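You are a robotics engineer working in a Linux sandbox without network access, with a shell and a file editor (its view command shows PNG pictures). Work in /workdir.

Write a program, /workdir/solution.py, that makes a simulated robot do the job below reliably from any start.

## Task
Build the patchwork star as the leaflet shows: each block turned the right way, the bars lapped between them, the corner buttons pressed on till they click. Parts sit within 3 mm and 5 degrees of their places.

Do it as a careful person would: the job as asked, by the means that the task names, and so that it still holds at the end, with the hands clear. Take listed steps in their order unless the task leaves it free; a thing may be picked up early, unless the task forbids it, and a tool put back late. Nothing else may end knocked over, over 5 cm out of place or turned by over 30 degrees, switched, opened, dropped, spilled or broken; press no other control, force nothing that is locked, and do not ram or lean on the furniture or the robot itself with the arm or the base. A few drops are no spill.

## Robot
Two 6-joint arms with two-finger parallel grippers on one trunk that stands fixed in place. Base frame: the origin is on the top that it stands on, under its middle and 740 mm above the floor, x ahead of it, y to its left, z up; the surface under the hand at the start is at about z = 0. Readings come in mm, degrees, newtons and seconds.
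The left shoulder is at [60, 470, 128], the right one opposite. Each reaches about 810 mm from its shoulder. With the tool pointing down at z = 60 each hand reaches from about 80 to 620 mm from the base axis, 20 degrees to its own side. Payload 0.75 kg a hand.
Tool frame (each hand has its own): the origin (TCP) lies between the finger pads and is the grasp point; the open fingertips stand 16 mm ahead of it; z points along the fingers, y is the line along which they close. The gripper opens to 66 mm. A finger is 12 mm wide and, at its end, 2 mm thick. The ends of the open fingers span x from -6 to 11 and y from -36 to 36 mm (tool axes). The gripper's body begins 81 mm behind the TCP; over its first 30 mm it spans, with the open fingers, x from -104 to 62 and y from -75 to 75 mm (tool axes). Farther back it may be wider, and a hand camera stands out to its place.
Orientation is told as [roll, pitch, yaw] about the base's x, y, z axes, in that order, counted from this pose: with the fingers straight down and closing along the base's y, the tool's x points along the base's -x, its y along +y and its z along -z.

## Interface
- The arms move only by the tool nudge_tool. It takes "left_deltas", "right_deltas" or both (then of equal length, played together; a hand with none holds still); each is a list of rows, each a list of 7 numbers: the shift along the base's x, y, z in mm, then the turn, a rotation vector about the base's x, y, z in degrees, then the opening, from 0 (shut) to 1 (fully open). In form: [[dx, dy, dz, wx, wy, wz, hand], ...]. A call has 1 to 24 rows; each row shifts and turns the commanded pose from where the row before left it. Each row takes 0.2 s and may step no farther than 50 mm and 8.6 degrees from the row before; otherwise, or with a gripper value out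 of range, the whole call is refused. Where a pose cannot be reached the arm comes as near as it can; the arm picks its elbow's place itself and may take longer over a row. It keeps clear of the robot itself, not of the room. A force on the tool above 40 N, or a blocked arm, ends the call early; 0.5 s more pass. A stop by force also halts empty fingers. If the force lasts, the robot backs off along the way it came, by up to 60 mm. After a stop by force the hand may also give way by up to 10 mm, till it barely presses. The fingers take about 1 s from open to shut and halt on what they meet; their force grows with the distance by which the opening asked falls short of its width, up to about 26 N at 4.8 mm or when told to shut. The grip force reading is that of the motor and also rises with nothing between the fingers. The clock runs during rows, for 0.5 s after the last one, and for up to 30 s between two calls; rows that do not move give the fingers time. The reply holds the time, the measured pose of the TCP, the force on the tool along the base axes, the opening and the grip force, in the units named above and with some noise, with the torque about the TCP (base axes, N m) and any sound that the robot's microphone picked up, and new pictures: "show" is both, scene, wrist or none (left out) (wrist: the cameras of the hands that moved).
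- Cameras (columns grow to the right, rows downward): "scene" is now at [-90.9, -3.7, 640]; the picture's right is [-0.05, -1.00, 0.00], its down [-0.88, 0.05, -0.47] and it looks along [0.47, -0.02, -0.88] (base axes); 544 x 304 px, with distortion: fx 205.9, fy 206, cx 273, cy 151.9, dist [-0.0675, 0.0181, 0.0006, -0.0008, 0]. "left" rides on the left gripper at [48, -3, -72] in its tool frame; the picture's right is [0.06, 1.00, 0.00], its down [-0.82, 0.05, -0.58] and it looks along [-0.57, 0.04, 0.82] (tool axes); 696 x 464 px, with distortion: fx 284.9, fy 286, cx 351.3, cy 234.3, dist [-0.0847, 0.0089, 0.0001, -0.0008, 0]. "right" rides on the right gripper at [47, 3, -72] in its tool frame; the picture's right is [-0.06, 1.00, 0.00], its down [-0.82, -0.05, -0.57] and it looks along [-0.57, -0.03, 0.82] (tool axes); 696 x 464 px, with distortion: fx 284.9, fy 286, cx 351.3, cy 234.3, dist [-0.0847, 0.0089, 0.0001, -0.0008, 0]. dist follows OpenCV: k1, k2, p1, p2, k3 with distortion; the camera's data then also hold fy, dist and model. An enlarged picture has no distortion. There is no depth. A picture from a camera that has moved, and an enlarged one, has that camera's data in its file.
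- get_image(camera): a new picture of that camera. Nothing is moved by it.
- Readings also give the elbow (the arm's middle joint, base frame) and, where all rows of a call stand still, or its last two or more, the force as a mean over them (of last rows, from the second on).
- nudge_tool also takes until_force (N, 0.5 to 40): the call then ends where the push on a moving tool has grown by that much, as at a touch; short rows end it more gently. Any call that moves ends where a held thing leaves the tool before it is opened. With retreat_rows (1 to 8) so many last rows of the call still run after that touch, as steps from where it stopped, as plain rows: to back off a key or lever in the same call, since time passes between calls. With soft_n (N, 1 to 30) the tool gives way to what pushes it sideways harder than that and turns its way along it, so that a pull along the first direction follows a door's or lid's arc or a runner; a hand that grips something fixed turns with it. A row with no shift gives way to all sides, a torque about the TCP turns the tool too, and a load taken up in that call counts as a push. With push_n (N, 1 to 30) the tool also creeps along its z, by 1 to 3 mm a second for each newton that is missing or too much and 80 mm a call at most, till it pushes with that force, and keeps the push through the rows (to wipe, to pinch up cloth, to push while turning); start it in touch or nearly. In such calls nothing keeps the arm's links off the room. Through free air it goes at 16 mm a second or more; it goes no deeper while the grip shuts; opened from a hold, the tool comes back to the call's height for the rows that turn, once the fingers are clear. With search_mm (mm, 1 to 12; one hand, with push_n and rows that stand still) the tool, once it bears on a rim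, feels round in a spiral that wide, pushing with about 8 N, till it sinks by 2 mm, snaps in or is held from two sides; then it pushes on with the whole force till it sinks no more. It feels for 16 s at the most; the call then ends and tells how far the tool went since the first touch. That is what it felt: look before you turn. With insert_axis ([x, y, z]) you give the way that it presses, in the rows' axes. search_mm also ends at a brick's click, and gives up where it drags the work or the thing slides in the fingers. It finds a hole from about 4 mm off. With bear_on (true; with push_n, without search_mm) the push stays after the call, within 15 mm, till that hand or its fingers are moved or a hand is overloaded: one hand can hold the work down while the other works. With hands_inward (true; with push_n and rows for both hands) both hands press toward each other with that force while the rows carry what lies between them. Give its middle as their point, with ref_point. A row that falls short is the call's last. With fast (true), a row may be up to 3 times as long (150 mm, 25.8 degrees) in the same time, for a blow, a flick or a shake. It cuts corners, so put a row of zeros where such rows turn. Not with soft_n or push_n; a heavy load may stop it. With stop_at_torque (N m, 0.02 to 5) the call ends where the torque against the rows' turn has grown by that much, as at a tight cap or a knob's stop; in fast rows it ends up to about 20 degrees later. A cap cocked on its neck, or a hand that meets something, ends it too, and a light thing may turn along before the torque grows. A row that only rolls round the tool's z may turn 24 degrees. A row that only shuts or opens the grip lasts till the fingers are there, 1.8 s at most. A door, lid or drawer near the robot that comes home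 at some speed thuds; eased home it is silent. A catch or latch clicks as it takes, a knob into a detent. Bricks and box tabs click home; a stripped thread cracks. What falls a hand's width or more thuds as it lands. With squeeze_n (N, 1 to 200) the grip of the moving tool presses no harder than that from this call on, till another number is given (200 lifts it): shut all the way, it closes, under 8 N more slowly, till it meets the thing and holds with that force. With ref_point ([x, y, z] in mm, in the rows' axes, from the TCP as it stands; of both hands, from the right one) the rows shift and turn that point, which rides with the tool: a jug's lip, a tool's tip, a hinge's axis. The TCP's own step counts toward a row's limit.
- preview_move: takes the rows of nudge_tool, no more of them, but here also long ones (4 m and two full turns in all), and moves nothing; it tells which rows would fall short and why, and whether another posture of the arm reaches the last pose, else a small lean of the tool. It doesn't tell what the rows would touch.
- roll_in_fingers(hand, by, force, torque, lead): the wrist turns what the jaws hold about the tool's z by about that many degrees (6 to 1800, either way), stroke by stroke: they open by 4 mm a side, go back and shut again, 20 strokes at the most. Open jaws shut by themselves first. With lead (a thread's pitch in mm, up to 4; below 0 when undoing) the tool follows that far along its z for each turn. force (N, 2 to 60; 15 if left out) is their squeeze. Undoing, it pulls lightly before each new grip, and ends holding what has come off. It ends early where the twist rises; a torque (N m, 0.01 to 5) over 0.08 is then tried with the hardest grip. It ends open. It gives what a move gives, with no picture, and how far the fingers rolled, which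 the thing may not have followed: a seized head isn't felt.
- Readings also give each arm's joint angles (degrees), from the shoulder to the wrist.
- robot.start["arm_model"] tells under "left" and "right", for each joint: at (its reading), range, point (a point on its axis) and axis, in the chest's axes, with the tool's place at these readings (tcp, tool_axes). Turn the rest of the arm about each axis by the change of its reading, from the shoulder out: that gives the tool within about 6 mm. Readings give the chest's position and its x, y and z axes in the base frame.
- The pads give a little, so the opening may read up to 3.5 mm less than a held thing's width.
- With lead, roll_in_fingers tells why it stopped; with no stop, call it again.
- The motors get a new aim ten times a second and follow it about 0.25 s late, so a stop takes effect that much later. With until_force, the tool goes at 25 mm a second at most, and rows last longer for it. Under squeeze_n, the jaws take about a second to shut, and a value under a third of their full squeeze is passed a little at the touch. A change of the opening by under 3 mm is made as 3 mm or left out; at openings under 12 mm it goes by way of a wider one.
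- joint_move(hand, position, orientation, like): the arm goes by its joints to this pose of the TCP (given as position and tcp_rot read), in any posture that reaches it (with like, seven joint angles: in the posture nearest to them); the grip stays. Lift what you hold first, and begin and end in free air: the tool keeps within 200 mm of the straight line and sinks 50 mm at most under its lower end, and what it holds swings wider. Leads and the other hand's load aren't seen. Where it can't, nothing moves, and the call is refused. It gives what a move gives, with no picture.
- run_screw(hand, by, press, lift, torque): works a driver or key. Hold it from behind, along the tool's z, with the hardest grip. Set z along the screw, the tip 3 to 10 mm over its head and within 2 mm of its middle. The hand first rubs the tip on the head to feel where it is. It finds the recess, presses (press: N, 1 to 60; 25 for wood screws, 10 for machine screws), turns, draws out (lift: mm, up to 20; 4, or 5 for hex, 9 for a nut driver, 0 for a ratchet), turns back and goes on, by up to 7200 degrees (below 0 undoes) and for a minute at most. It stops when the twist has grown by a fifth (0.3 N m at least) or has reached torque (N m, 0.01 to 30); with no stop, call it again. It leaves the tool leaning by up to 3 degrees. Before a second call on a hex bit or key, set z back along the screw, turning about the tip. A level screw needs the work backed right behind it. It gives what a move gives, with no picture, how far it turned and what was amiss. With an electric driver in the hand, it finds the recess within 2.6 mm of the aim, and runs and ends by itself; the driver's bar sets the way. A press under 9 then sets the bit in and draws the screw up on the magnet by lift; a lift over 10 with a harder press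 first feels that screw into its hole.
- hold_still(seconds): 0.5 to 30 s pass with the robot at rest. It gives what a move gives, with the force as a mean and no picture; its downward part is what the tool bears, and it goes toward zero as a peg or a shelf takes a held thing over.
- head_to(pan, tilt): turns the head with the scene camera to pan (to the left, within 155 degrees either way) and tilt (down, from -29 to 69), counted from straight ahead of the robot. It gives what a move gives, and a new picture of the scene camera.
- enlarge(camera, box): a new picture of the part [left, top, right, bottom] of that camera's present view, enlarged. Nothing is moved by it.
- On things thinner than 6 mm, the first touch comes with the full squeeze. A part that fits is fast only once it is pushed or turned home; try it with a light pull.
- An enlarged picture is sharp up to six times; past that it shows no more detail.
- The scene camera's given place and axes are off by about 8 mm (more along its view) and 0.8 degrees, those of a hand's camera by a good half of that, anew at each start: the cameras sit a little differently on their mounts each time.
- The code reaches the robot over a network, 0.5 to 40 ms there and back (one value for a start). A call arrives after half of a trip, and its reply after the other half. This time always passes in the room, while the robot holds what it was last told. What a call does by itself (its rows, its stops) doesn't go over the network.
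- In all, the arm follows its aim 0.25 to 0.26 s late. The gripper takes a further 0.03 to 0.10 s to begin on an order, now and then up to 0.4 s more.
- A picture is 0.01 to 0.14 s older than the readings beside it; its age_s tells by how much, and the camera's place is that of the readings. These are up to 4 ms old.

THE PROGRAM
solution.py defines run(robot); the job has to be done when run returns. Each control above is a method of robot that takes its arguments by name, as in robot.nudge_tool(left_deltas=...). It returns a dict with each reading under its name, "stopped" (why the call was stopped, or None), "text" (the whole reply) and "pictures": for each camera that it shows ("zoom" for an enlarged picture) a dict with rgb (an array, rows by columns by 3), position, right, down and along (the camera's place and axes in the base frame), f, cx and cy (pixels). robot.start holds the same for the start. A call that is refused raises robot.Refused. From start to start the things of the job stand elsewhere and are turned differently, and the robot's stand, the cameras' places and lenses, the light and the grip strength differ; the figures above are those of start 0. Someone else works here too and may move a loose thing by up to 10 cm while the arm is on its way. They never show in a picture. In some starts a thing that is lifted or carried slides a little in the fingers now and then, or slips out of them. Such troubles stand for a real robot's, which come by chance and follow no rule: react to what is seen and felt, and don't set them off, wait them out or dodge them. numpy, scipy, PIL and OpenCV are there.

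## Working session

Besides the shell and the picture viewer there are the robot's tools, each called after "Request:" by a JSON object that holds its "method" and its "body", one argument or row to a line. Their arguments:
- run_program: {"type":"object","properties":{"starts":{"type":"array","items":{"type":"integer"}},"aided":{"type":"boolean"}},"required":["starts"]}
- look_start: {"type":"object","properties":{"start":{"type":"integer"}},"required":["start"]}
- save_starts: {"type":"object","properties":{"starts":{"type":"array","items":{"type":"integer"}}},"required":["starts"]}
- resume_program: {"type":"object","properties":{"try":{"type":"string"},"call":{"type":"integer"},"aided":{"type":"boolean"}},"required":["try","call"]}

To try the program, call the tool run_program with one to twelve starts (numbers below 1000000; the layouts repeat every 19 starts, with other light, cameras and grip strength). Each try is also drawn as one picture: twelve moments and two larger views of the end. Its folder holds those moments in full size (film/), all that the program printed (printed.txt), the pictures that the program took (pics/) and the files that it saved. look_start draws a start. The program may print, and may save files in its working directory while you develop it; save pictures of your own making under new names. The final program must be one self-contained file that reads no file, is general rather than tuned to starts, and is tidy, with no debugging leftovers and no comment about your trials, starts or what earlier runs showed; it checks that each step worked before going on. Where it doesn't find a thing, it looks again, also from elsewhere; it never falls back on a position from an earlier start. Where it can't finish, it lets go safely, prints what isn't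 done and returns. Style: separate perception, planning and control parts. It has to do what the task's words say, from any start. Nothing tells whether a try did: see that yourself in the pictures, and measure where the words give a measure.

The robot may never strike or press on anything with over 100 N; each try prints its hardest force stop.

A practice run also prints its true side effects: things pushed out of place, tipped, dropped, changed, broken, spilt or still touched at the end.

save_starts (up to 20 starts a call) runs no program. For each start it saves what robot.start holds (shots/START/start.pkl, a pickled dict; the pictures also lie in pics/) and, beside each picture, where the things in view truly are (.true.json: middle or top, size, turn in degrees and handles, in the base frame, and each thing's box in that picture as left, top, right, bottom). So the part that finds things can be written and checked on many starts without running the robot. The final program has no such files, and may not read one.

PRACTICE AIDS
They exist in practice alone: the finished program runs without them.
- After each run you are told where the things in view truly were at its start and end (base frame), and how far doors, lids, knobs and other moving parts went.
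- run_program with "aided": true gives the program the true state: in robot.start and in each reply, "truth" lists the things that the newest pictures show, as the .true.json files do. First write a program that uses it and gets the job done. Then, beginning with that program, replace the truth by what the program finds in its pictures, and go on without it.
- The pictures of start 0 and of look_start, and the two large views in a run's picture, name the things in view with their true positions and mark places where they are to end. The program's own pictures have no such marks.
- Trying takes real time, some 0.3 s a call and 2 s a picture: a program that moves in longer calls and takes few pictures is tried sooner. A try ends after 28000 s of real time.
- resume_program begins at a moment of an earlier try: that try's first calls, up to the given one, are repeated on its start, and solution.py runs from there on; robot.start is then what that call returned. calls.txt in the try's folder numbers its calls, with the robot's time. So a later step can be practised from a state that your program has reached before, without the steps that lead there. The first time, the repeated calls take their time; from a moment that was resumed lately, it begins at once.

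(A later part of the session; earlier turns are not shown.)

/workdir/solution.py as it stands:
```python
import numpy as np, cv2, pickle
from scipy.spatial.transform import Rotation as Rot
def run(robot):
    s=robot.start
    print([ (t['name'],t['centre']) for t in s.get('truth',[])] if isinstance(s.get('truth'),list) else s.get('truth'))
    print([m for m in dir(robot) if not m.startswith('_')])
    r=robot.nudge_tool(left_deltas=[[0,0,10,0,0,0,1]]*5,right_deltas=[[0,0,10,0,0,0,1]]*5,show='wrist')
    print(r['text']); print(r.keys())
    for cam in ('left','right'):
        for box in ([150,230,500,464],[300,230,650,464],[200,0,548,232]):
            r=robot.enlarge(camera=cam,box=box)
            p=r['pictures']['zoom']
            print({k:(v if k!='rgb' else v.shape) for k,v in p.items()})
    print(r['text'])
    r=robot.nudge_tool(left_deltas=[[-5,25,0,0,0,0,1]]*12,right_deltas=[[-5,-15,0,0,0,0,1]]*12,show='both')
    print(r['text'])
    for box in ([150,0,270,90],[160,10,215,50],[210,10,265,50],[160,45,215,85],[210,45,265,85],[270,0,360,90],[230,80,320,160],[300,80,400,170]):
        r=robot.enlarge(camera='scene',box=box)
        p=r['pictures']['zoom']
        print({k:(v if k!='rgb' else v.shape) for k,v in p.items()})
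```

```bash
cd /workdir; ls runs/003_start0 runs/003_start0/pics; cut -c1-400 runs/003_start0/printed.txt | head -70; cat runs/003_start0/calls.txt | cut -c1-200
```

```text
runs/003_start0:
calls.txt
film
film.png
pics
printed.txt
solution.py

runs/003_start0/pics:
000_left.json
000_left.png
000_right.json
000_right.png
000_scene.json
000_scene.png
001_left.json
001_left.png
001_right.json
001_right.png
002_zoom.json
002_zoom.png
003_zoom.json
003_zoom.png
004_zoom.json
004_zoom.png
005_zoom.json
005_zoom.png
006_zoom.json
006_zoom.png
007_zoom.json
007_zoom.png
008_left.json
008_left.png
008_right.json
008_right.png
008_scene.json
008_scene.png
009_zoom.json
009_zoom.png
010_zoom.json
010_zoom.png
011_zoom.json
011_zoom.png
012_zoom.json
012_zoom.png
013_zoom.json
013_zoom.png
014_zoom.json
014_zoom.png
015_zoom.json
015_zoom.png
016_zoom.json
016_zoom.png
[('patchwork board', [385.0, -10.0, 25.0]), ('patchwork block', [260.0, 187.0, 9.0]), ('patchwork block', [399.0, 284.0, 9.0]), ('patchwork block', [471.0, 419.0, 9.0]), ('patchwork block', [183.0, 337.0, 9.0]), ('patchwork block', [467.0, 180.0, 9.0]), ('patchwork block', [309.0, 284.0, 9.0]), ('patchwork block', [370.0, 194.0, 9.0]), ('patchwork block', [346.0, 406.0, 9.0]), ('patchwork block', 
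['Refused', 'start']
clock: 1.6
left_position: [339.0, 95.5, 266.3]
left_tcp_rot: [0.3, 0.1, -0.3]
left_force: [-2.5, 3.1, -1.7]
left_moment: [-0.11, -0.05, 0.02]
left_finger_gap: 66.1
left_grasp_force: 0.1
left_joint angles: [53.3, 25.5, 0.0, 46.5, -0.1, 108.4, 53.0]
left_elbow: [169.0, 322.9, 373.0]
right_position: [377.9, -229.3, 263.7]
right_tcp_rot: [-0.5, 0.5, 0.3]
right_force: [-2.2, -2.0, -2.0]
right_moment: [-0.01, -0.08, 0.04]
right_finger_gap: 66.1
right_grasp_force: 0.1
right_joint angles: [37.2, 8.9, 0.0, 71.9, -0.1, 99.9, 36.8]
right_elbow: [144.2, -406.0, 415.1]
left joints allow a turn about the tool's z of: [220.0, -120.0]
right joints allow a turn about the tool's z of: [130.0, -210.0]
chest position: [0.2, -0.1, 127.9]
chest axes: [[1.0, 0.0, 0.0], [0.0, 1.0, 0.0], [0.0, 0.0, 1.0]]
head pan, tilt: [-3.0, 62.0]
dict_keys(['stopped', 'text', 'clock', 'left_position', 'left_tcp_rot', 'left_force', 'left_moment', 'left_finger_gap', 'left_grasp_force', 'left_joint angles', 'left_elbow', 'right_position', 'right_tcp_rot', 'right_force', 'right_moment', 'right_finger_gap', 'right_grasp_force', 'right_joint angles', 'right_elbow', "left joints allow a turn about the tool's z of", "right joints allow a turn abou
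{'position': array([291.1,  92.6, 337.8]), 'right': array([-0.0544,  0.9985,  0.0063]), 'down': array([0.8179, 0.0409, 0.574 ]), 'along': array([ 0.5729,  0.0363, -0.8189]), 'f': 506.0, 'cx': 402.2, 'cy': 7.9, 'age_s': 0.126, 'rgb': (460, 696, 3)}
{'position': array([291.2,  92.6, 337.8]), 'right': array([-0.0544,  0.9985,  0.0063]), 'down': array([0.8179, 0.0409, 0.574 ]), 'along': array([ 0.5729,  0.0363, -0.8189]), 'f': 474.8, 'cx': 97.7, 'cy': 7.9, 'age_s': 0.123, 'rgb': (460, 696, 3)}
{'position': array([291.2,  92.5, 337.9]), 'right': array([-0.0544,  0.9985,  0.0062]), 'down': array([0.8178, 0.0409, 0.574 ]), 'along': array([ 0.5729,  0.0363, -0.8189]), 'f': 506.8, 'cx': 298.9, 'cy': 463.7, 'age_s': 0.12, 'rgb': (460, 696, 3)}
{'position': array([ 330.8, -226. ,  335.3]), 'right': array([ 0.055 ,  0.9985, -0.0079]), 'down': array([ 0.8212, -0.0407,  0.5692]), 'along': array([ 0.568 , -0.0378, -0.8222]), 'f': 506.0, 'cx': 402.2, 'cy': 7.9, 'age_s': 0.123, 'rgb': (460, 696, 3)}
{'position': array([ 330.8, -226. ,  335.3]), 'right': array([ 0.055 ,  0.9985, -0.0079]), 'down': array([ 0.8212, -0.0407,  0.5692]), 'along': array([ 0.568 , -0.0378, -0.8222]), 'f': 474.8, 'cx': 97.7, 'cy': 7.9, 'age_s': 0.13, 'rgb': (460, 696, 3)}
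{'position': array([ 330.8, -226. ,  335.3]), 'right': array([ 0.055 ,  0.9985, -0.0079]), 'down': array([ 0.8212, -0.0407,  0.5692]), 'along': array([ 0.568 , -0.0378, -0.8222]), 'f': 506.8, 'cx': 298.9, 'cy': 463.7, 'age_s': 0.126, 'rgb': (460, 696, 3)}
1.78 times; it has an f, cx and cy of its own
clock: 4.7
left_position: [280.7, 393.7, 268.4]
left_tcp_rot: [0.0, 0.1, -0.2]
left_force: [1.4, -0.8, 0.4]
left_moment: [-0.04, -0.09, 0.01]
left_finger_gap: 66.1
left_grasp_force: 0.1
left_joint angles: [19.1, -23.1, 0.0, 105.3, 0.0, 98.0, 18.8]
left_elbow: [0.2, 490.9, 426.9]
right_position: [320.9, -407.9, 265.4]
right_tcp_rot: [-0.1, 0.6, 0.2]
right_force: [1.6, 0.0, 1.0]
right_moment: [0.02, -0.03, -0.01]
right_finger_gap: 66.1
right_grasp_force: 0.0
right_joint angles: [13.4, -16.4, 0.0, 100.2, 0.0, 96.9, 13.1]
right_elbow: [32.9, -475.8, 433.0]
left joints allow a turn about the tool's z of: [190.0, -150.0]
right joints allow a turn about the tool's z of: [160.0, -180.0]
chest position: [0.2, -0.1, 127.9]
chest axes: [[1.0, 0.0, 0.0], [0.0, 1.0, 0.0], [0.0, 0.0, 1.0]]
head pan, tilt: [-3.0, 62.0]
{'position': array([-90.9,  -3.6, 640. ]), 'right': array([-0.0523, -0.9986,  0.    ]), 'down': array([-0.882 ,  0.0462, -0.4691]), 'along': array([ 0.4684, -0.0245, -0.8832]), 'f': 648.7, 'cx': 480.1, 'cy': 503.3, 'age_s': 0.13, 'rgb': (307, 544, 3)}
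{'position': array([-90.9,  -3.6, 640. ]), 'right': array([-0.0523, -0.9986,  0.    ]), 'down': array([-0.882 ,  0.0462, -0.4691]), 'along': array([ 0.4684, -0.0245, -0.8832]), 'f': 1424.2, 'cx': 885.1, 'cy': 1027.3, 'age_s': 0.126, 'rgb': (307, 544, 3)}
{'position': array([-90.9,  -3.6, 640. ]), 'right': array([-0.0523, -0.9986,  0.    ]), 'down': array([-0.882 ,  0.0462, -0.4691]), 'along': array([ 0.4684, -0.0245, -0.8832]), 'f': 1455.1, 'cx': 530.9, 'cy': 1039.3, 'age_s': 0.133, 'rgb': (307, 544, 3)}
{'position': array([-90.9,  -3.6, 640. ]), 'right': array([-0.0523, -0.9986,  0.    ]), 'down': array([-0.882 ,  0.0462, -0.4691]), 'along': array([ 0.4684, -0.0245, -0.8832]), 'f': 1469.7, 'cx': 898.5, 'cy': 790.3, 'age_s': 0.12, 'rgb': (307, 544, 3)}
{'position': array([-90.9,  -3.6, 640. ]), 'right': array([-0.0523, -0.9986,  0.    ]), 'down': array([-0.882 ,  0.0462, -0.4691]), 'along': array([ 0.4684, -0.0245, -0.8832]), 'f': 1502.6, 'cx': 536.5, 'cy': 798.6, 'age_s': 0.116, 'rgb': (307, 544, 3)}
{'position': array([-90.9,  -3.6, 640. ]), 'right': array([-0.0523, -0.9986,  0.    ]), 'down': array([-0.882 ,  0.0462, -0.4691]), 'along': array([ 0.4684, -0.0245, -0.8832]), 'f': 655.0, 'cx': 131.7, 'cy': 505.3, 'age_s': 0.113, 'rgb': (307, 544, 3)}
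{'position': array([-90.9,  -3.6, 640. ]), 'right': array([-0.0523, -0.9986,  0.    ]), 'down': array([-0.882 ,  0.0462, -0.4691]), 'along': array([ 0.4684, -0.0245, -0.8832]), 'f': 781.6, 'cx': 264.1, 'cy': 276.1, 'age_s': 0.11, 'rgb': (307, 544, 3)}
{'position': array([-90.9,  -3.6, 640. ]), 'right': array([-0.0523, -0.9986,  0.    ]), 'down': array([-0.882 ,  0.0462, -0.4691]), 'along': array([ 0.4684, -0.0245, -0.8832]), 'f': 680.5, 'cx': 10.1, 'cy': 245.7, 'age_s': 0.106, 'rgb': (307, 544, 3)}
1 1.6 s nudge_tool
2 1.6 s enlarge
3 1.6 s enlarge
4 1.6 s enlarge
5 1.7 s enlarge
6 1.7 s enlarge
7 1.8 s enlarge
8 4.7 s nudge_tool
9 4.7 s enlarge
10 4.8 s enlarge
11 4.8 s enlarge
12 4.8 s enlarge
13 4.8 s enlarge
14 4.9 s enlarge
15 4.9 s enlarge
16 4.9 s enlarge
```

View /workdir/runs/003_start0/film.png

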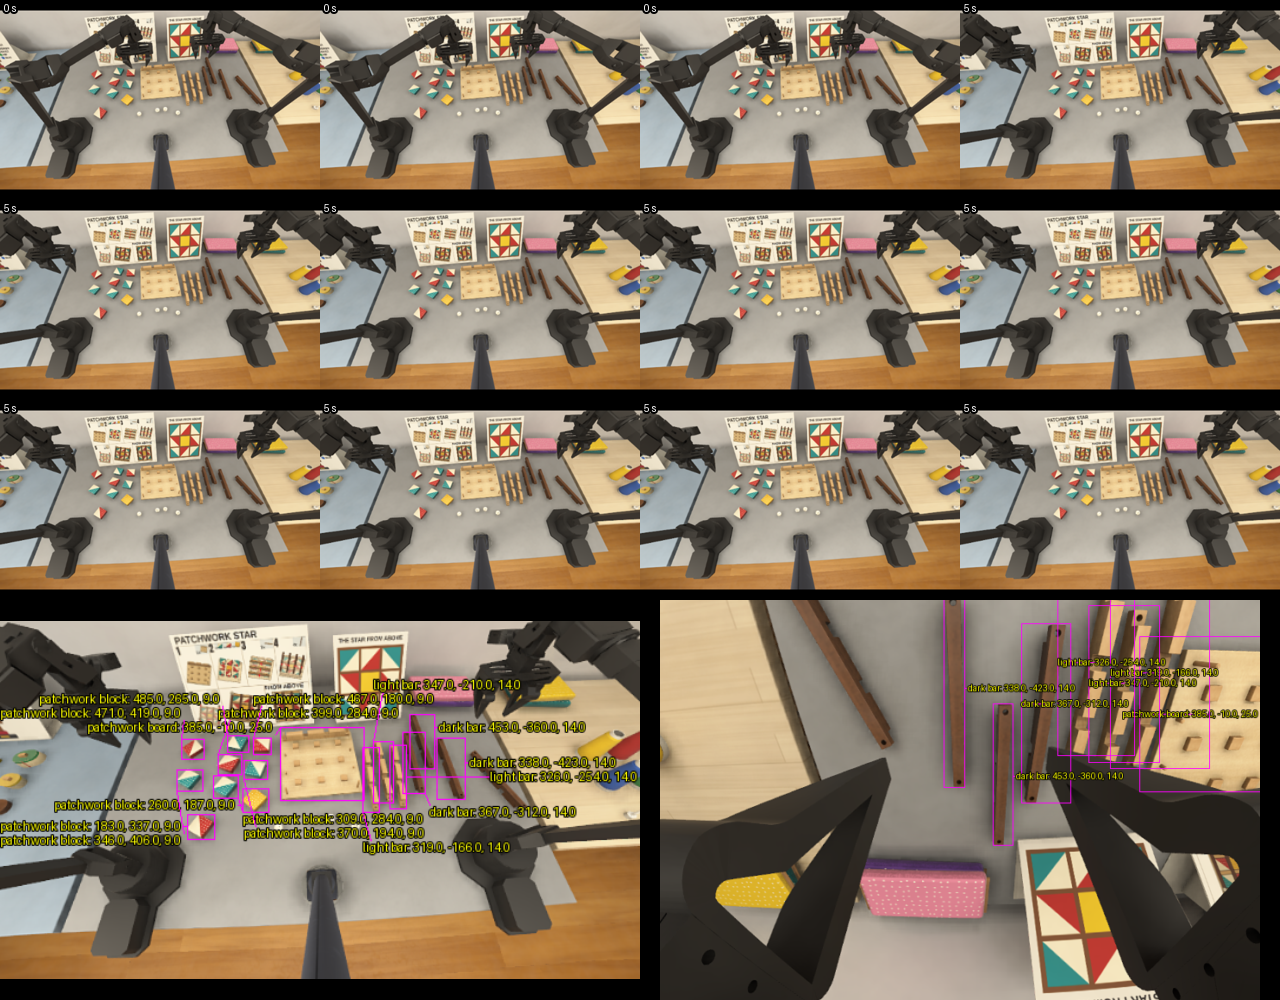

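```bash
cd /workdir; python3 -c "
import cv2,numpy as np
d='runs/003_start0/pics/'
ims=[cv2.imread(d+f'{i:03d}_zoom.png') for i in range(9,17)]
cv2.imwrite('tmp/a.png',np.vstack([np.hstack(ims[i:i+2]) for i in range(0,8,2)]))
ims=[cv2.imread(d+f'{i:03d}_zoom.png')[::-1,::-1] for i in range(2,8)]
cv2.imwrite('tmp/b.png',np.vstack([np.hstack(ims[i:i+2]) for i in range(0,6,2)]))
"
```

```text
(no output)
```

View /workdir/tmp/a.png

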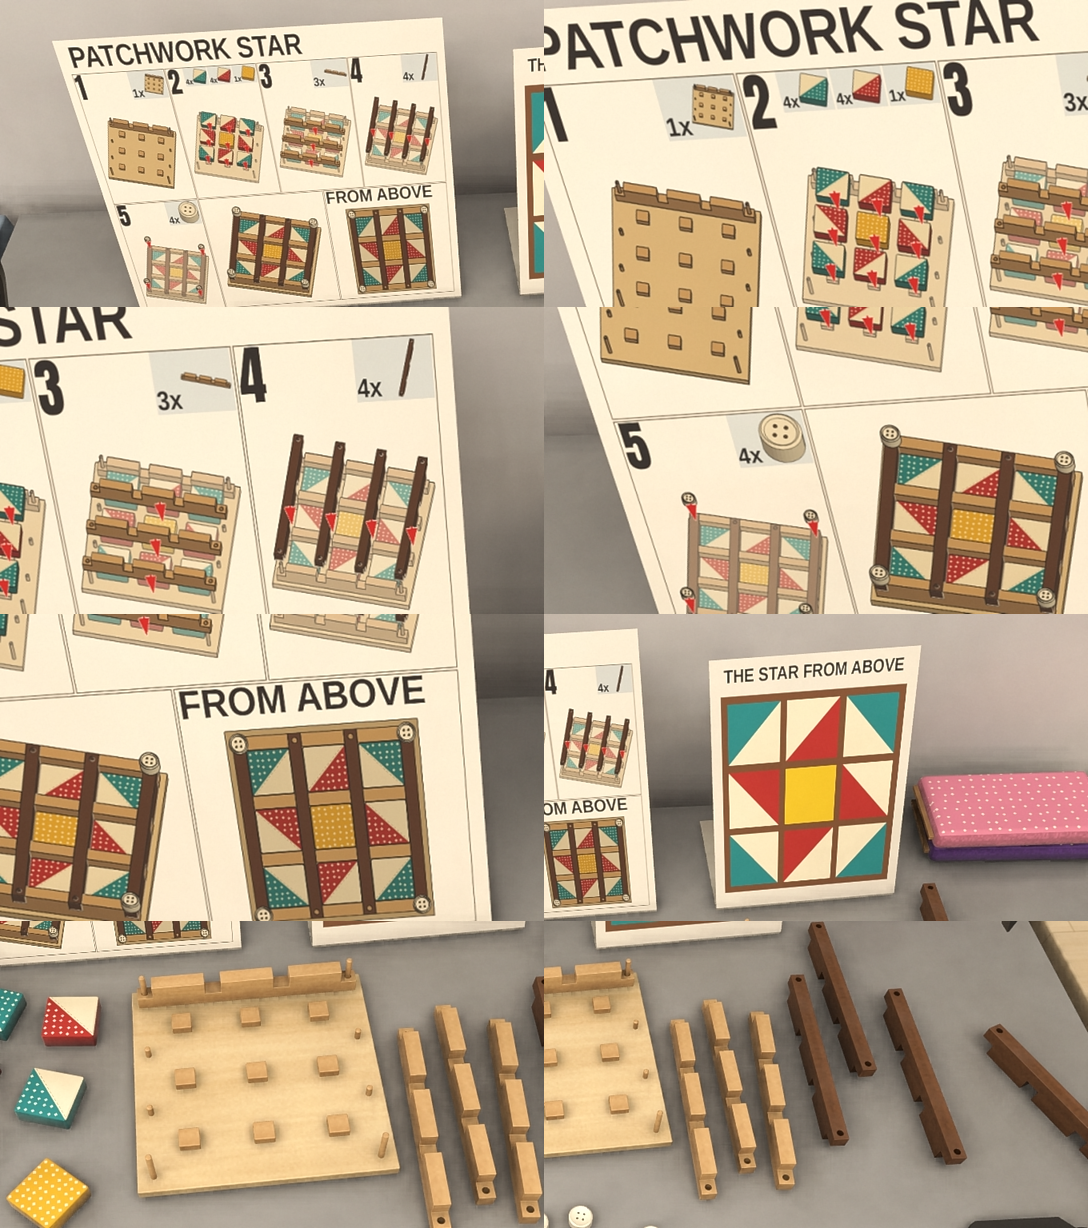

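View /workdir/tmp/b.png

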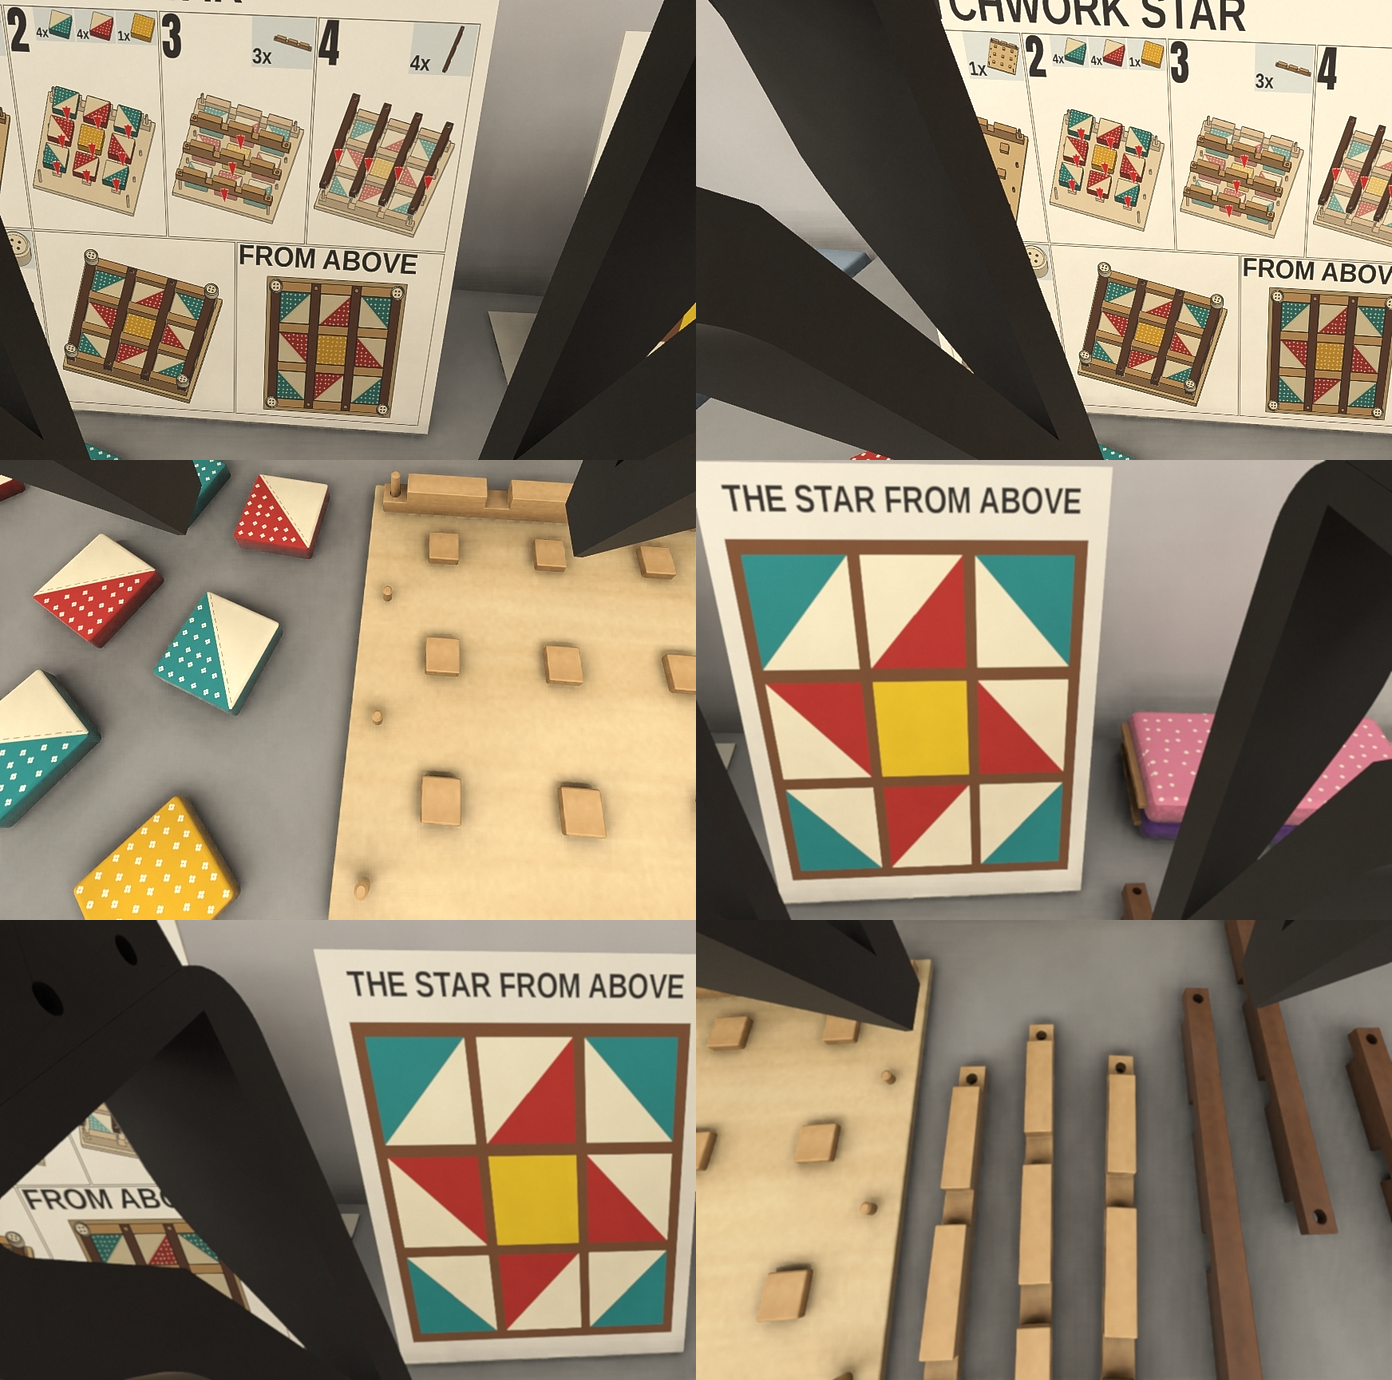

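```bash
cd /workdir; mkdir -p dev; cat > dev/xlib.py <<'E'
import numpy as np, cv2, pickle, time
from scipy.spatial.transform import Rotation as Rot
R0=np.diag([-1.,1,-1])
def rpy2R(r): return Rot.from_euler('xyz',r,degrees=True).as_matrix()@R0
def R2rpy(R): return Rot.from_matrix(R@R0).as_euler('xyz',degrees=True)
def rv(v): return Rot.from_rotvec(np.asarray(v,float),degrees=True).as_matrix()
def toolR(yaw,tilt=0):
    # tilt>0: fingers lean towards the camera side (camera looks more straight down)
    return rv([0,0,yaw])@rv([0,tilt,0])@R0
class X:
    def __init__(s,robot):
        s.robot=robot; s.last=robot.start; s.log=[('start',{},s.strip(robot.start),None)]
        s.cmd={h:[np.array(robot.start[h+'_position'],float),rpy2R(robot.start[h+'_tcp_rot'])] for h in('left','right')}
        s.grip={h:1. for h in('left','right')}; s.t0=time.time()
    def strip(s,r):
        o={k:v for k,v in r.items() if k!='pictures'}
        o['pictures']={c:{k:v for k,v in p.items() if k!='rgb'} for c,p in r.get('pictures',{}).items()}
        return o
    def call(s,name,tag=None,**kw):
        r=getattr(s.robot,name)(**kw)
        if 'left_position' in r: s.last=r
        s.log.append((name,kw,s.strip(r),dict(tag=tag,cmd={h:[a.copy() for a in v] for h,v in s.cmd.items()},t=time.time()-s.t0)))
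        if r.get('stopped'): print(len(s.log)-1,'STOPPED',r['stopped'])
        return r
    def pose(s,h): return np.array(s.last[h+'_position'],float),rpy2R(s.last[h+'_tcp_rot'])
    def go(s,h,p,R=None,grip=None,step=25,show='none',still=0,tag=None,**kw):
        p0,Ra=s.cmd[h]; p=np.array(p,float)
        if R is None: R=Ra
        if grip is not None: s.grip[h]=grip
        w=Rot.from_matrix(R@Ra.T).as_rotvec(degrees=True); d=p-p0
        n=max(1,int(np.ceil(np.linalg.norm(d)/step)),int(np.ceil(np.linalg.norm(w)/8)))
        rows=[[*map(float,d/n),*map(float,w/n),s.grip[h]]]*n+[[0,0,0,0,0,0,s.grip[h]]]*still
        s.cmd[h]=[p,R]
        while rows:
            part,rows=rows[:24],rows[24:]
            r=s.call('nudge_tool',tag=tag,**{h+'_deltas':part},show=show if not rows else 'none',**kw)
        return r
    def rel(s,h,d,**kw): return s.go(h,s.cmd[h][0]+np.array(d,float),**kw)
    def pr(s,h,txt=''):
        r=s.last
        print(len(s.log)-1,txt,'cmd',s.cmd[h][0].round(1),'pos',r[h+'_position'],r[h+'_tcp_rot'],'F',r[h+'_force'],'q',r[h+'_joint angles'],'gap',r[h+'_finger_gap'],r[h+'_grasp_force'])
    def save(s): pickle.dump(s.log,open('log.pkl','wb')); print('real time',time.time()-s.t0)
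E
cat > dev/e1.py <<'E'
def run(robot):
    x=X(robot)
    x.go('right',[320,-400,260])
    h='left'
    for i in range(3): x.rel(h,[0,0,0]); x.pr(h,'zero')
    x.go(h,[350,30,120],toolR(0)); x.pr(h)
    for i in range(3): x.rel(h,[0,0,0]); x.pr(h,'zero')
    for ax in range(3):
        for sg,n in ((1,10),(-1,20),(1,10)):
            for i in range(n):
                d=np.zeros(3); d[ax]=sg*1.0
                x.rel(h,d,tag=('step',ax))
    for ax in range(3):
        for sg,n in ((1,6),(-1,12),(1,6)):
            for i in range(n):
                d=np.zeros(3); d[ax]=sg*0.5
                x.go(h,x.cmd[h][0],rv(d)@x.cmd[h][1],tag=('rot',ax))
    print('t',time.time()-x.t0)
    for p,yaw,tilt in (([400,0,140],0,0),([360,40,100],0,0),([400,0,160],90,30),([400,0,110],90,30),([330,60,100],90,30),([440,60,100],90,30),([400,-40,100],90,30),([400,0,120],-90,0),([400,40,120],-180,30)):
        if yaw in (90,-90,-180):
            cur=R2rpy(x.cmd[h][1])[2]
            if abs(cur-yaw)>120: x.go(h,[330,100,160],toolR((cur+yaw)/2))
        x.go(h,p,toolR(yaw,tilt),show='both' if tilt else 'wrist',still=1,tag='view'); x.pr(h,f'view {yaw} {tilt}')
    x.save()
E
cat dev/xlib.py dev/e1.py > solution.py
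```

```text
(no output)
```

Request:
{"method": "run_program", "body": {
  "starts": [0]
}}

```text
start 0: the program ran to its end; ended at 171 s after 210 calls; force stops 0; side effects: none; picture: runs/004_start0/film.png
truly, at the start (base frame, mm): patchwork board middle [385.0, -10.0, 25.0], turned -87.0 degrees; patchwork block middle [260.0, 187.0, 9.0], turned -130.0 degrees; patchwork block middle [399.0, 284.0, 9.0], turned -114.0 degrees; patchwork block middle [471.0, 419.0, 9.0], turned 131.0 degrees; patchwork block middle [183.0, 337.0, 9.0], turned -31.0 degrees; patchwork block middle [467.0, 180.0, 9.0], turned 177.0 degrees; patchwork block middle [309.0, 284.0, 9.0], turned -122.0 degrees; patchwork block middle [370.0, 194.0, 9.0], turned 164.0 degrees; patchwork block middle [346.0, 406.0, 9.0], turned -121.0 degrees; patchwork block middle [485.0, 265.0, 9.0], turned -19.0 degrees; light bar middle [319.0, -166.0, 14.0], turned 0.0 degrees; light bar middle [347.0, -210.0, 14.0], turned 1.0 degrees; light bar middle [326.0, -254.0, 14.0], turned -3.0 degrees; dark bar middle [367.0, -312.0, 14.0], turned -1.0 degrees; dark bar middle [453.0, -360.0, 14.0], turned 1.0 degrees; dark bar middle [338.0, -423.0, 14.0], turned 0.0 degrees
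truly, at the end (base frame, mm): patchwork board middle [385.0, -10.0, 25.0], turned -87.0 degrees; patchwork block middle [260.0, 187.0, 9.0], turned -130.0 degrees; patchwork block middle [399.0, 284.0, 9.0], turned -114.0 degrees; patchwork block middle [183.0, 337.0, 9.0], turned -31.0 degrees; patchwork block middle [467.0, 180.0, 9.0], turned 177.0 degrees; patchwork block middle [309.0, 284.0, 9.0], turned -122.0 degrees; patchwork block middle [370.0, 194.0, 9.0], turned 164.0 degrees; patchwork block middle [346.0, 406.0, 9.0], turned -121.0 degrees; patchwork block middle [485.0, 265.0, 9.0], turned -19.0 degrees; light bar middle [319.0, -166.0, 14.0], turned 0.0 degrees; light bar middle [347.0, -210.0, 14.0], turned 1.0 degrees; light bar middle [326.0, -254.0, 14.0], turned -3.0 degrees; dark bar middle [367.0, -312.0, 14.0], turned -1.0 degrees; dark bar middle [453.0, -360.0, 14.0], turned 1.0 degrees; dark bar middle [338.0, -423.0, 14.0], turned 0.0 degrees; dark bar middle [285.0, -563.0, 14.0], turned 22.0 degrees
2 zero cmd [338.6  95.8 213.3] pos [338.8, 95.7, 213.1] [0.7, 0.4, -0.3] F [0.6, -1.4, 0.0] q [53.3, 22.9, 0.0, 61.1, -0.1, 96.9, 53.0] gap 66.1 0.1
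3 zero cmd [338.6  95.8 213.3] pos [338.8, 95.7, 213.1] [0.7, 0.4, -0.3] F [-0.1, -0.5, 0.9] q [53.3, 22.9, 0.0, 61.1, -0.1, 96.9, 53.0] gap 66.1 0.1
4 zero cmd [338.6  95.8 213.3] pos [338.8, 95.8, 213.1] [0.7, 0.4, -0.3] F [0.3, -1.6, 0.5] q [53.3, 22.9, 0.0, 61.1, -0.1, 96.9, 53.0] gap 66.1 0.0
5  cmd [350.  30. 120.] pos [348.8, 35.3, 121.9] [0.4, 0.1, -0.2] F [-2.3, 3.8, -0.2] q [56.5, 35.8, 0.0, 57.1, -0.1, 87.5, 56.3] gap 66.1 0.0
6 zero cmd [350.  30. 120.] pos [349.3, 34.1, 121.0] [0.3, 0.0, -0.2] F [-1.5, 3.3, 0.2] q [56.5, 36.0, 0.0, 56.8, -0.1, 87.5, 56.3] gap 66.1 0.1
7 zero cmd [350.  30. 120.] pos [349.4, 34.0, 121.1] [0.3, 0.0, -0.2] F [-1.8, 2.8, -0.4] q [56.5, 36.0, 0.0, 56.8, -0.1, 87.5, 56.3] gap 66.1 0.0
8 zero cmd [350.  30. 120.] pos [349.4, 33.9, 121.1] [0.3, 0.0, -0.2] F [-2.1, 2.6, -0.6] q [56.5, 36.0, 0.0, 56.8, -0.1, 87.5, 56.3] gap 66.1 0.0
t 169.55642461776733
201 view 0 0 cmd [400.   0. 140.] pos [389.1, 6.6, 137.2] [-0.1, -0.2, 0.3] F [-1.6, 1.9, -0.6] q [54.6, 55.6, 0.0, 17.3, -0.1, 107.0, 54.9] gap 66.1 0.1
202 view 0 0 cmd [360.  40. 100.] pos [351.3, 47.2, 87.0] [1.1, 0.6, 0.1] F [3.2, -4.4, -0.8] q [55.5, 35.4, 0.0, 64.5, -0.1, 81.4, 55.6] gap 66.1 0.1
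203 view 90 30 cmd [400.   0. 160.] pos [390.3, 6.2, 143.1] [0.6, 27.3, 90.4] F [2.4, -3.2, -0.2] q [48.3, 29.8, 0.0, 67.5, 20.3, 63.3, 132.5] gap 66.1 0.0
204 view 90 30 cmd [400.   0. 110.] pos [388.2, 8.0, 108.4] [-0.3, 28.4, 90.2] F [1.0, -0.2, 1.2] q [48.3, 29.8, 0.0, 74.6, 22.2, 55.4, 129.1] gap 66.1 0.0
205 view 90 30 cmd [330.  60. 100.] pos [320.2, 69.7, 89.9] [0.4, 27.6, 90.8] F [2.2, -2.6, -1.2] q [49.8, 15.0, 0.0, 101.8, 25.5, 44.3, 124.9] gap 66.1 0.0
206 view 90 30 cmd [440.  60. 100.] pos [428.6, 69.1, 94.3] [-0.2, 28.5, 90.6] F [-2.0, 1.3, -0.3] q [39.8, 27.9, 0.0, 80.6, 26.3, 54.9, 118.2] gap 66.1 0.1
207 view 90 30 cmd [400. -40. 100.] pos [388.1, -31.2, 95.4] [-0.3, 28.4, 90.2] F [-2.7, 3.4, -0.5] q [51.2, 36.9, 0.0, 64.9, 20.5, 56.8, 133.4] gap 66.1 0.2
209 view -90 0 cmd [400.   0. 120.] pos [388.6, 8.4, 116.9] [-1.5, 0.1, -89.8] F [-3.4, 3.5, -1.4] q [54.1, 52.9, 0.0, 26.6, 1.2, 101.5, -35.5] gap 66.1 0.1
210 view -180 30 cmd [400.  40. 120.] pos [390.9, 49.1, 105.3] [-3.3, 27.8, 179.5] F [2.5, -3.4, 0.1] q [61.2, 30.2, 0.0, 74.4, -28.3, 66.8, -109.1] gap 66.1 0.1
real time 211.84165692329407
```

```bash
cd /workdir; ls runs/004_start0; cat > tmp/an1.py <<'E'
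import pickle,numpy as np,sys
import matplotlib; matplotlib.use('Agg'); import matplotlib.pyplot as plt
sys.path.insert(0,'dev'); from xlib import *
L=pickle.load(open('runs/004_start0/log.pkl','rb'))
idx=[i for i,l in enumerate(L) if l[3] and isinstance(l[3]['tag'],tuple)]
P=np.array([L[i][2]['left_position'] for i in idx]); C=np.array([L[i][3]['cmd']['left'][0] for i in idx])
Rr=np.array([L[i][2]['left_tcp_rot'] for i in idx]); Rc=np.array([R2rpy(L[i][3]['cmd']['left'][1]) for i in idx])
Q=np.array([L[i][2]['left_joint angles'] for i in idx]); F=np.array([L[i][2]['left_force'] for i in idx])
fig,ax=plt.subplots(4,1,figsize=(14,12))
for k in range(3):
    ax[0].plot(P[:,k]-C[0,k],'.-',color='rgb'[k]); ax[0].plot(C[:,k]-C[0,k],'--',color='rgb'[k])
    ax[1].plot(Rr[:,k],'.-',color='rgb'[k]); ax[1].plot(Rc[:,k],'--',color='rgb'[k])
    ax[3].plot(F[:,k],'.-',color='rgb'[k])
for k in (0,1,3,4,5,6): ax[2].plot(Q[:,k]-Q[0,k],'.-',label=str(k))
ax[2].legend()
for a in ax:a.grid()
plt.tight_layout();plt.savefig('tmp/a.png',dpi=90)
for i in idx[:3]+idx[100:102]: print(L[i][2]['text'][:120].replace('\n',' | '))
import collections
print(collections.Counter(l.split(':')[0] for x in L for l in x[2]['text'].split('\n')))
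E
python3 tmp/an1.py
```

```text
calls.txt
film
film.png
log.pkl
pics
printed.txt
solution.pyTraceback (most recent call last):
  File "/workdir/tmp/an1.py", line 2, in <module>
    import matplotlib; matplotlib.use('Agg'); import matplotlib.pyplot as plt
    ^^^^^^^^^^^^^^^^^
ModuleNotFoundError: No module named 'matplotlib'
```

View /workdir/tmp/a.png

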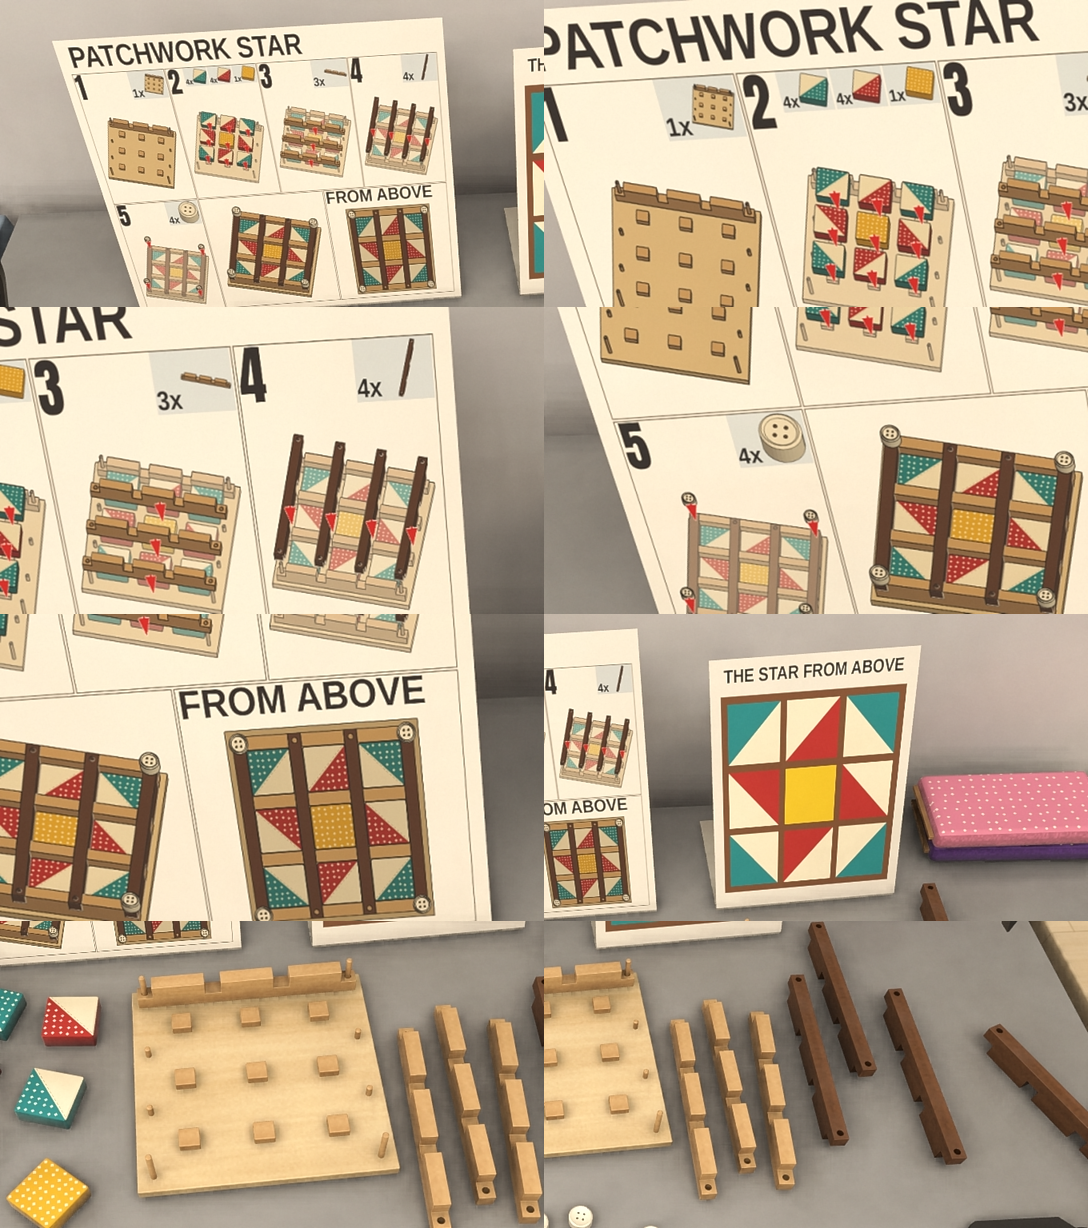

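```bash
cd /workdir; python3 -c "import cv2,scipy,numpy;print(cv2.__version__,scipy.__version__,numpy.__version__)"; pip list 2>/dev/null | head -30; which gcc cc; cat > dev/plot.py <<'E'
import numpy as np, cv2
COL=[(0,0,220),(0,150,0),(220,0,0),(0,160,200),(200,0,200),(160,160,0),(0,0,0),(120,120,120)]
def panel(series,w=1300,h=250,title=''):
    im=np.full((h,w,3),255,np.uint8)
    ys=np.concatenate([np.asarray(s[0],float) for s in series]); lo,hi=np.nanmin(ys),np.nanmax(ys)
    if hi-lo<1e-9: hi=lo+1
    n=max(len(s[0]) for s in series)
    fy=lambda y:h-10-(y-lo)/(hi-lo)*(h-20); fx=lambda x:50+x/max(1,n-1)*(w-60)
    st=10**np.floor(np.log10((hi-lo)/3)); st*= (5 if (hi-lo)/st>25 else 2 if (hi-lo)/st>12 else 1)
    for g in np.arange(np.ceil(lo/st)*st,hi,st):
        cv2.line(im,(50,int(fy(g))),(w,int(fy(g))),(225,225,225)); cv2.putText(im,f'{g:.3g}',(2,int(fy(g))+4),0,.4,(0,0,0))
    for g in range(0,n,max(1,10**int(np.log10(n)-.5))):
        cv2.line(im,(int(fx(g)),0),(int(fx(g)),h),(235,235,235)); cv2.putText(im,str(g),(int(fx(g)),h-2),0,.3,(0,0,0))
    for y,c,dots in series:
        pts=np.c_[fx(np.arange(len(y))),fy(np.asarray(y,float))]
        cv2.polylines(im,[(pts*16).astype(np.int32)],False,COL[c],1,cv2.LINE_AA,4)
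        if dots:
            for p in pts: cv2.circle(im,tuple((p*16).astype(int)),28,COL[c],-1,cv2.LINE_AA,4)
    cv2.putText(im,title,(55,14),0,.5,(0,0,0))
    return im
E
cat > tmp/an1.py <<'E'
import pickle,numpy as np,sys
sys.path.insert(0,'dev'); from xlib import *; from plot import *
L=pickle.load(open('runs/004_start0/log.pkl','rb'))
idx=[i for i,l in enumerate(L) if l[3] and isinstance(l[3]['tag'],tuple)]
P=np.array([L[i][2]['left_position'] for i in idx]); C=np.array([L[i][3]['cmd']['left'][0] for i in idx])
Rr=np.array([L[i][2]['left_tcp_rot'] for i in idx]); Rc=np.array([R2rpy(L[i][3]['cmd']['left'][1]) for i in idx])
Q=np.array([L[i][2]['left_joint angles'] for i in idx]); F=np.array([L[i][2]['left_force'] for i in idx])
a=panel([(P[:,k]-C[0,k],k,1) for k in range(3)]+[(C[:,k]-C[0,k],k,0) for k in range(3)],title='pos')
b=panel([(Rr[:,k],k,1) for k in range(3)]+[(Rc[:,k],k,0) for k in range(3)],title='rot')
c=panel([(Q[:,k]-Q[0,k],j,1) for j,k in enumerate((0,1,3,4,5,6))],title='q')
d=panel([(F[:,k],k,1) for k in range(3)],title='F')
cv2.imwrite('tmp/a.png',np.vstack([a,b,c,d]))
import collections
print(collections.Counter(l.split(':')[0] for x in L for l in x[2]['text'].split('\n')))
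print(L[201][2]['text'][:600])
E
python3 tmp/an1.py
```

```text
4.12.0 1.16.1 2.3.5
Counter({'clock': 211, 'left_position': 211, 'left_tcp_rot': 211, 'left_force': 211, 'left_moment': 211, 'left_finger_gap': 211, 'left_grasp_force': 211, 'left_joint angles': 211, 'left_elbow': 211, 'right_position': 211, 'right_tcp_rot': 211, 'right_force': 211, 'right_moment': 211, 'right_finger_gap': 211, 'right_grasp_force': 211, 'right_joint angles': 211, 'right_elbow': 211, 'chest position': 211, 'chest axes': 211, 'head pan, tilt': 211, "left joints allow a turn about the tool's z of": 209, 'left_mean force': 6, 'right_mean force': 6, "right joints allow a turn about the tool's z of": 1, 'left hand out of reach, approached as far as the arm can': 1})
clock: 150.9
left_position: [389.1, 6.6, 137.2]
left_tcp_rot: [-0.1, -0.2, 0.3]
left_force: [-1.6, 1.9, -0.6]
left_moment: [-0.09, -0.03, 0.03]
left_finger_gap: 66.1
left_grasp_force: 0.1
left_joint angles: [54.6, 55.6, 0.0, 17.3, -0.1, 107.0, 54.9]
left_elbow: [223.1, 240.9, 249.0]
left hand out of reach, approached as far as the arm can: row 3 (row 3: the arm is stretched; short by 12.0 mm and 0.0 degrees)
right_position: [319.8, -398.8, 263.5]
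right_tcp_rot: [-0.1, 0.6, 0.3]
right_force: [0.9, -0.1, 0.3]
right_moment: [0.03, -0.03, 0.01]
right_finger_gap: 66.1
right_grasp_force: 0.1
right_jwhich: no gcc in (/usr/local/sbin:/usr/local/bin:/usr/sbin:/usr/bin:/sbin:/bin)
which: no cc in (/usr/local/sbin:/usr/local/bin:/usr/sbin:/usr/bin:/sbin:/bin)
```

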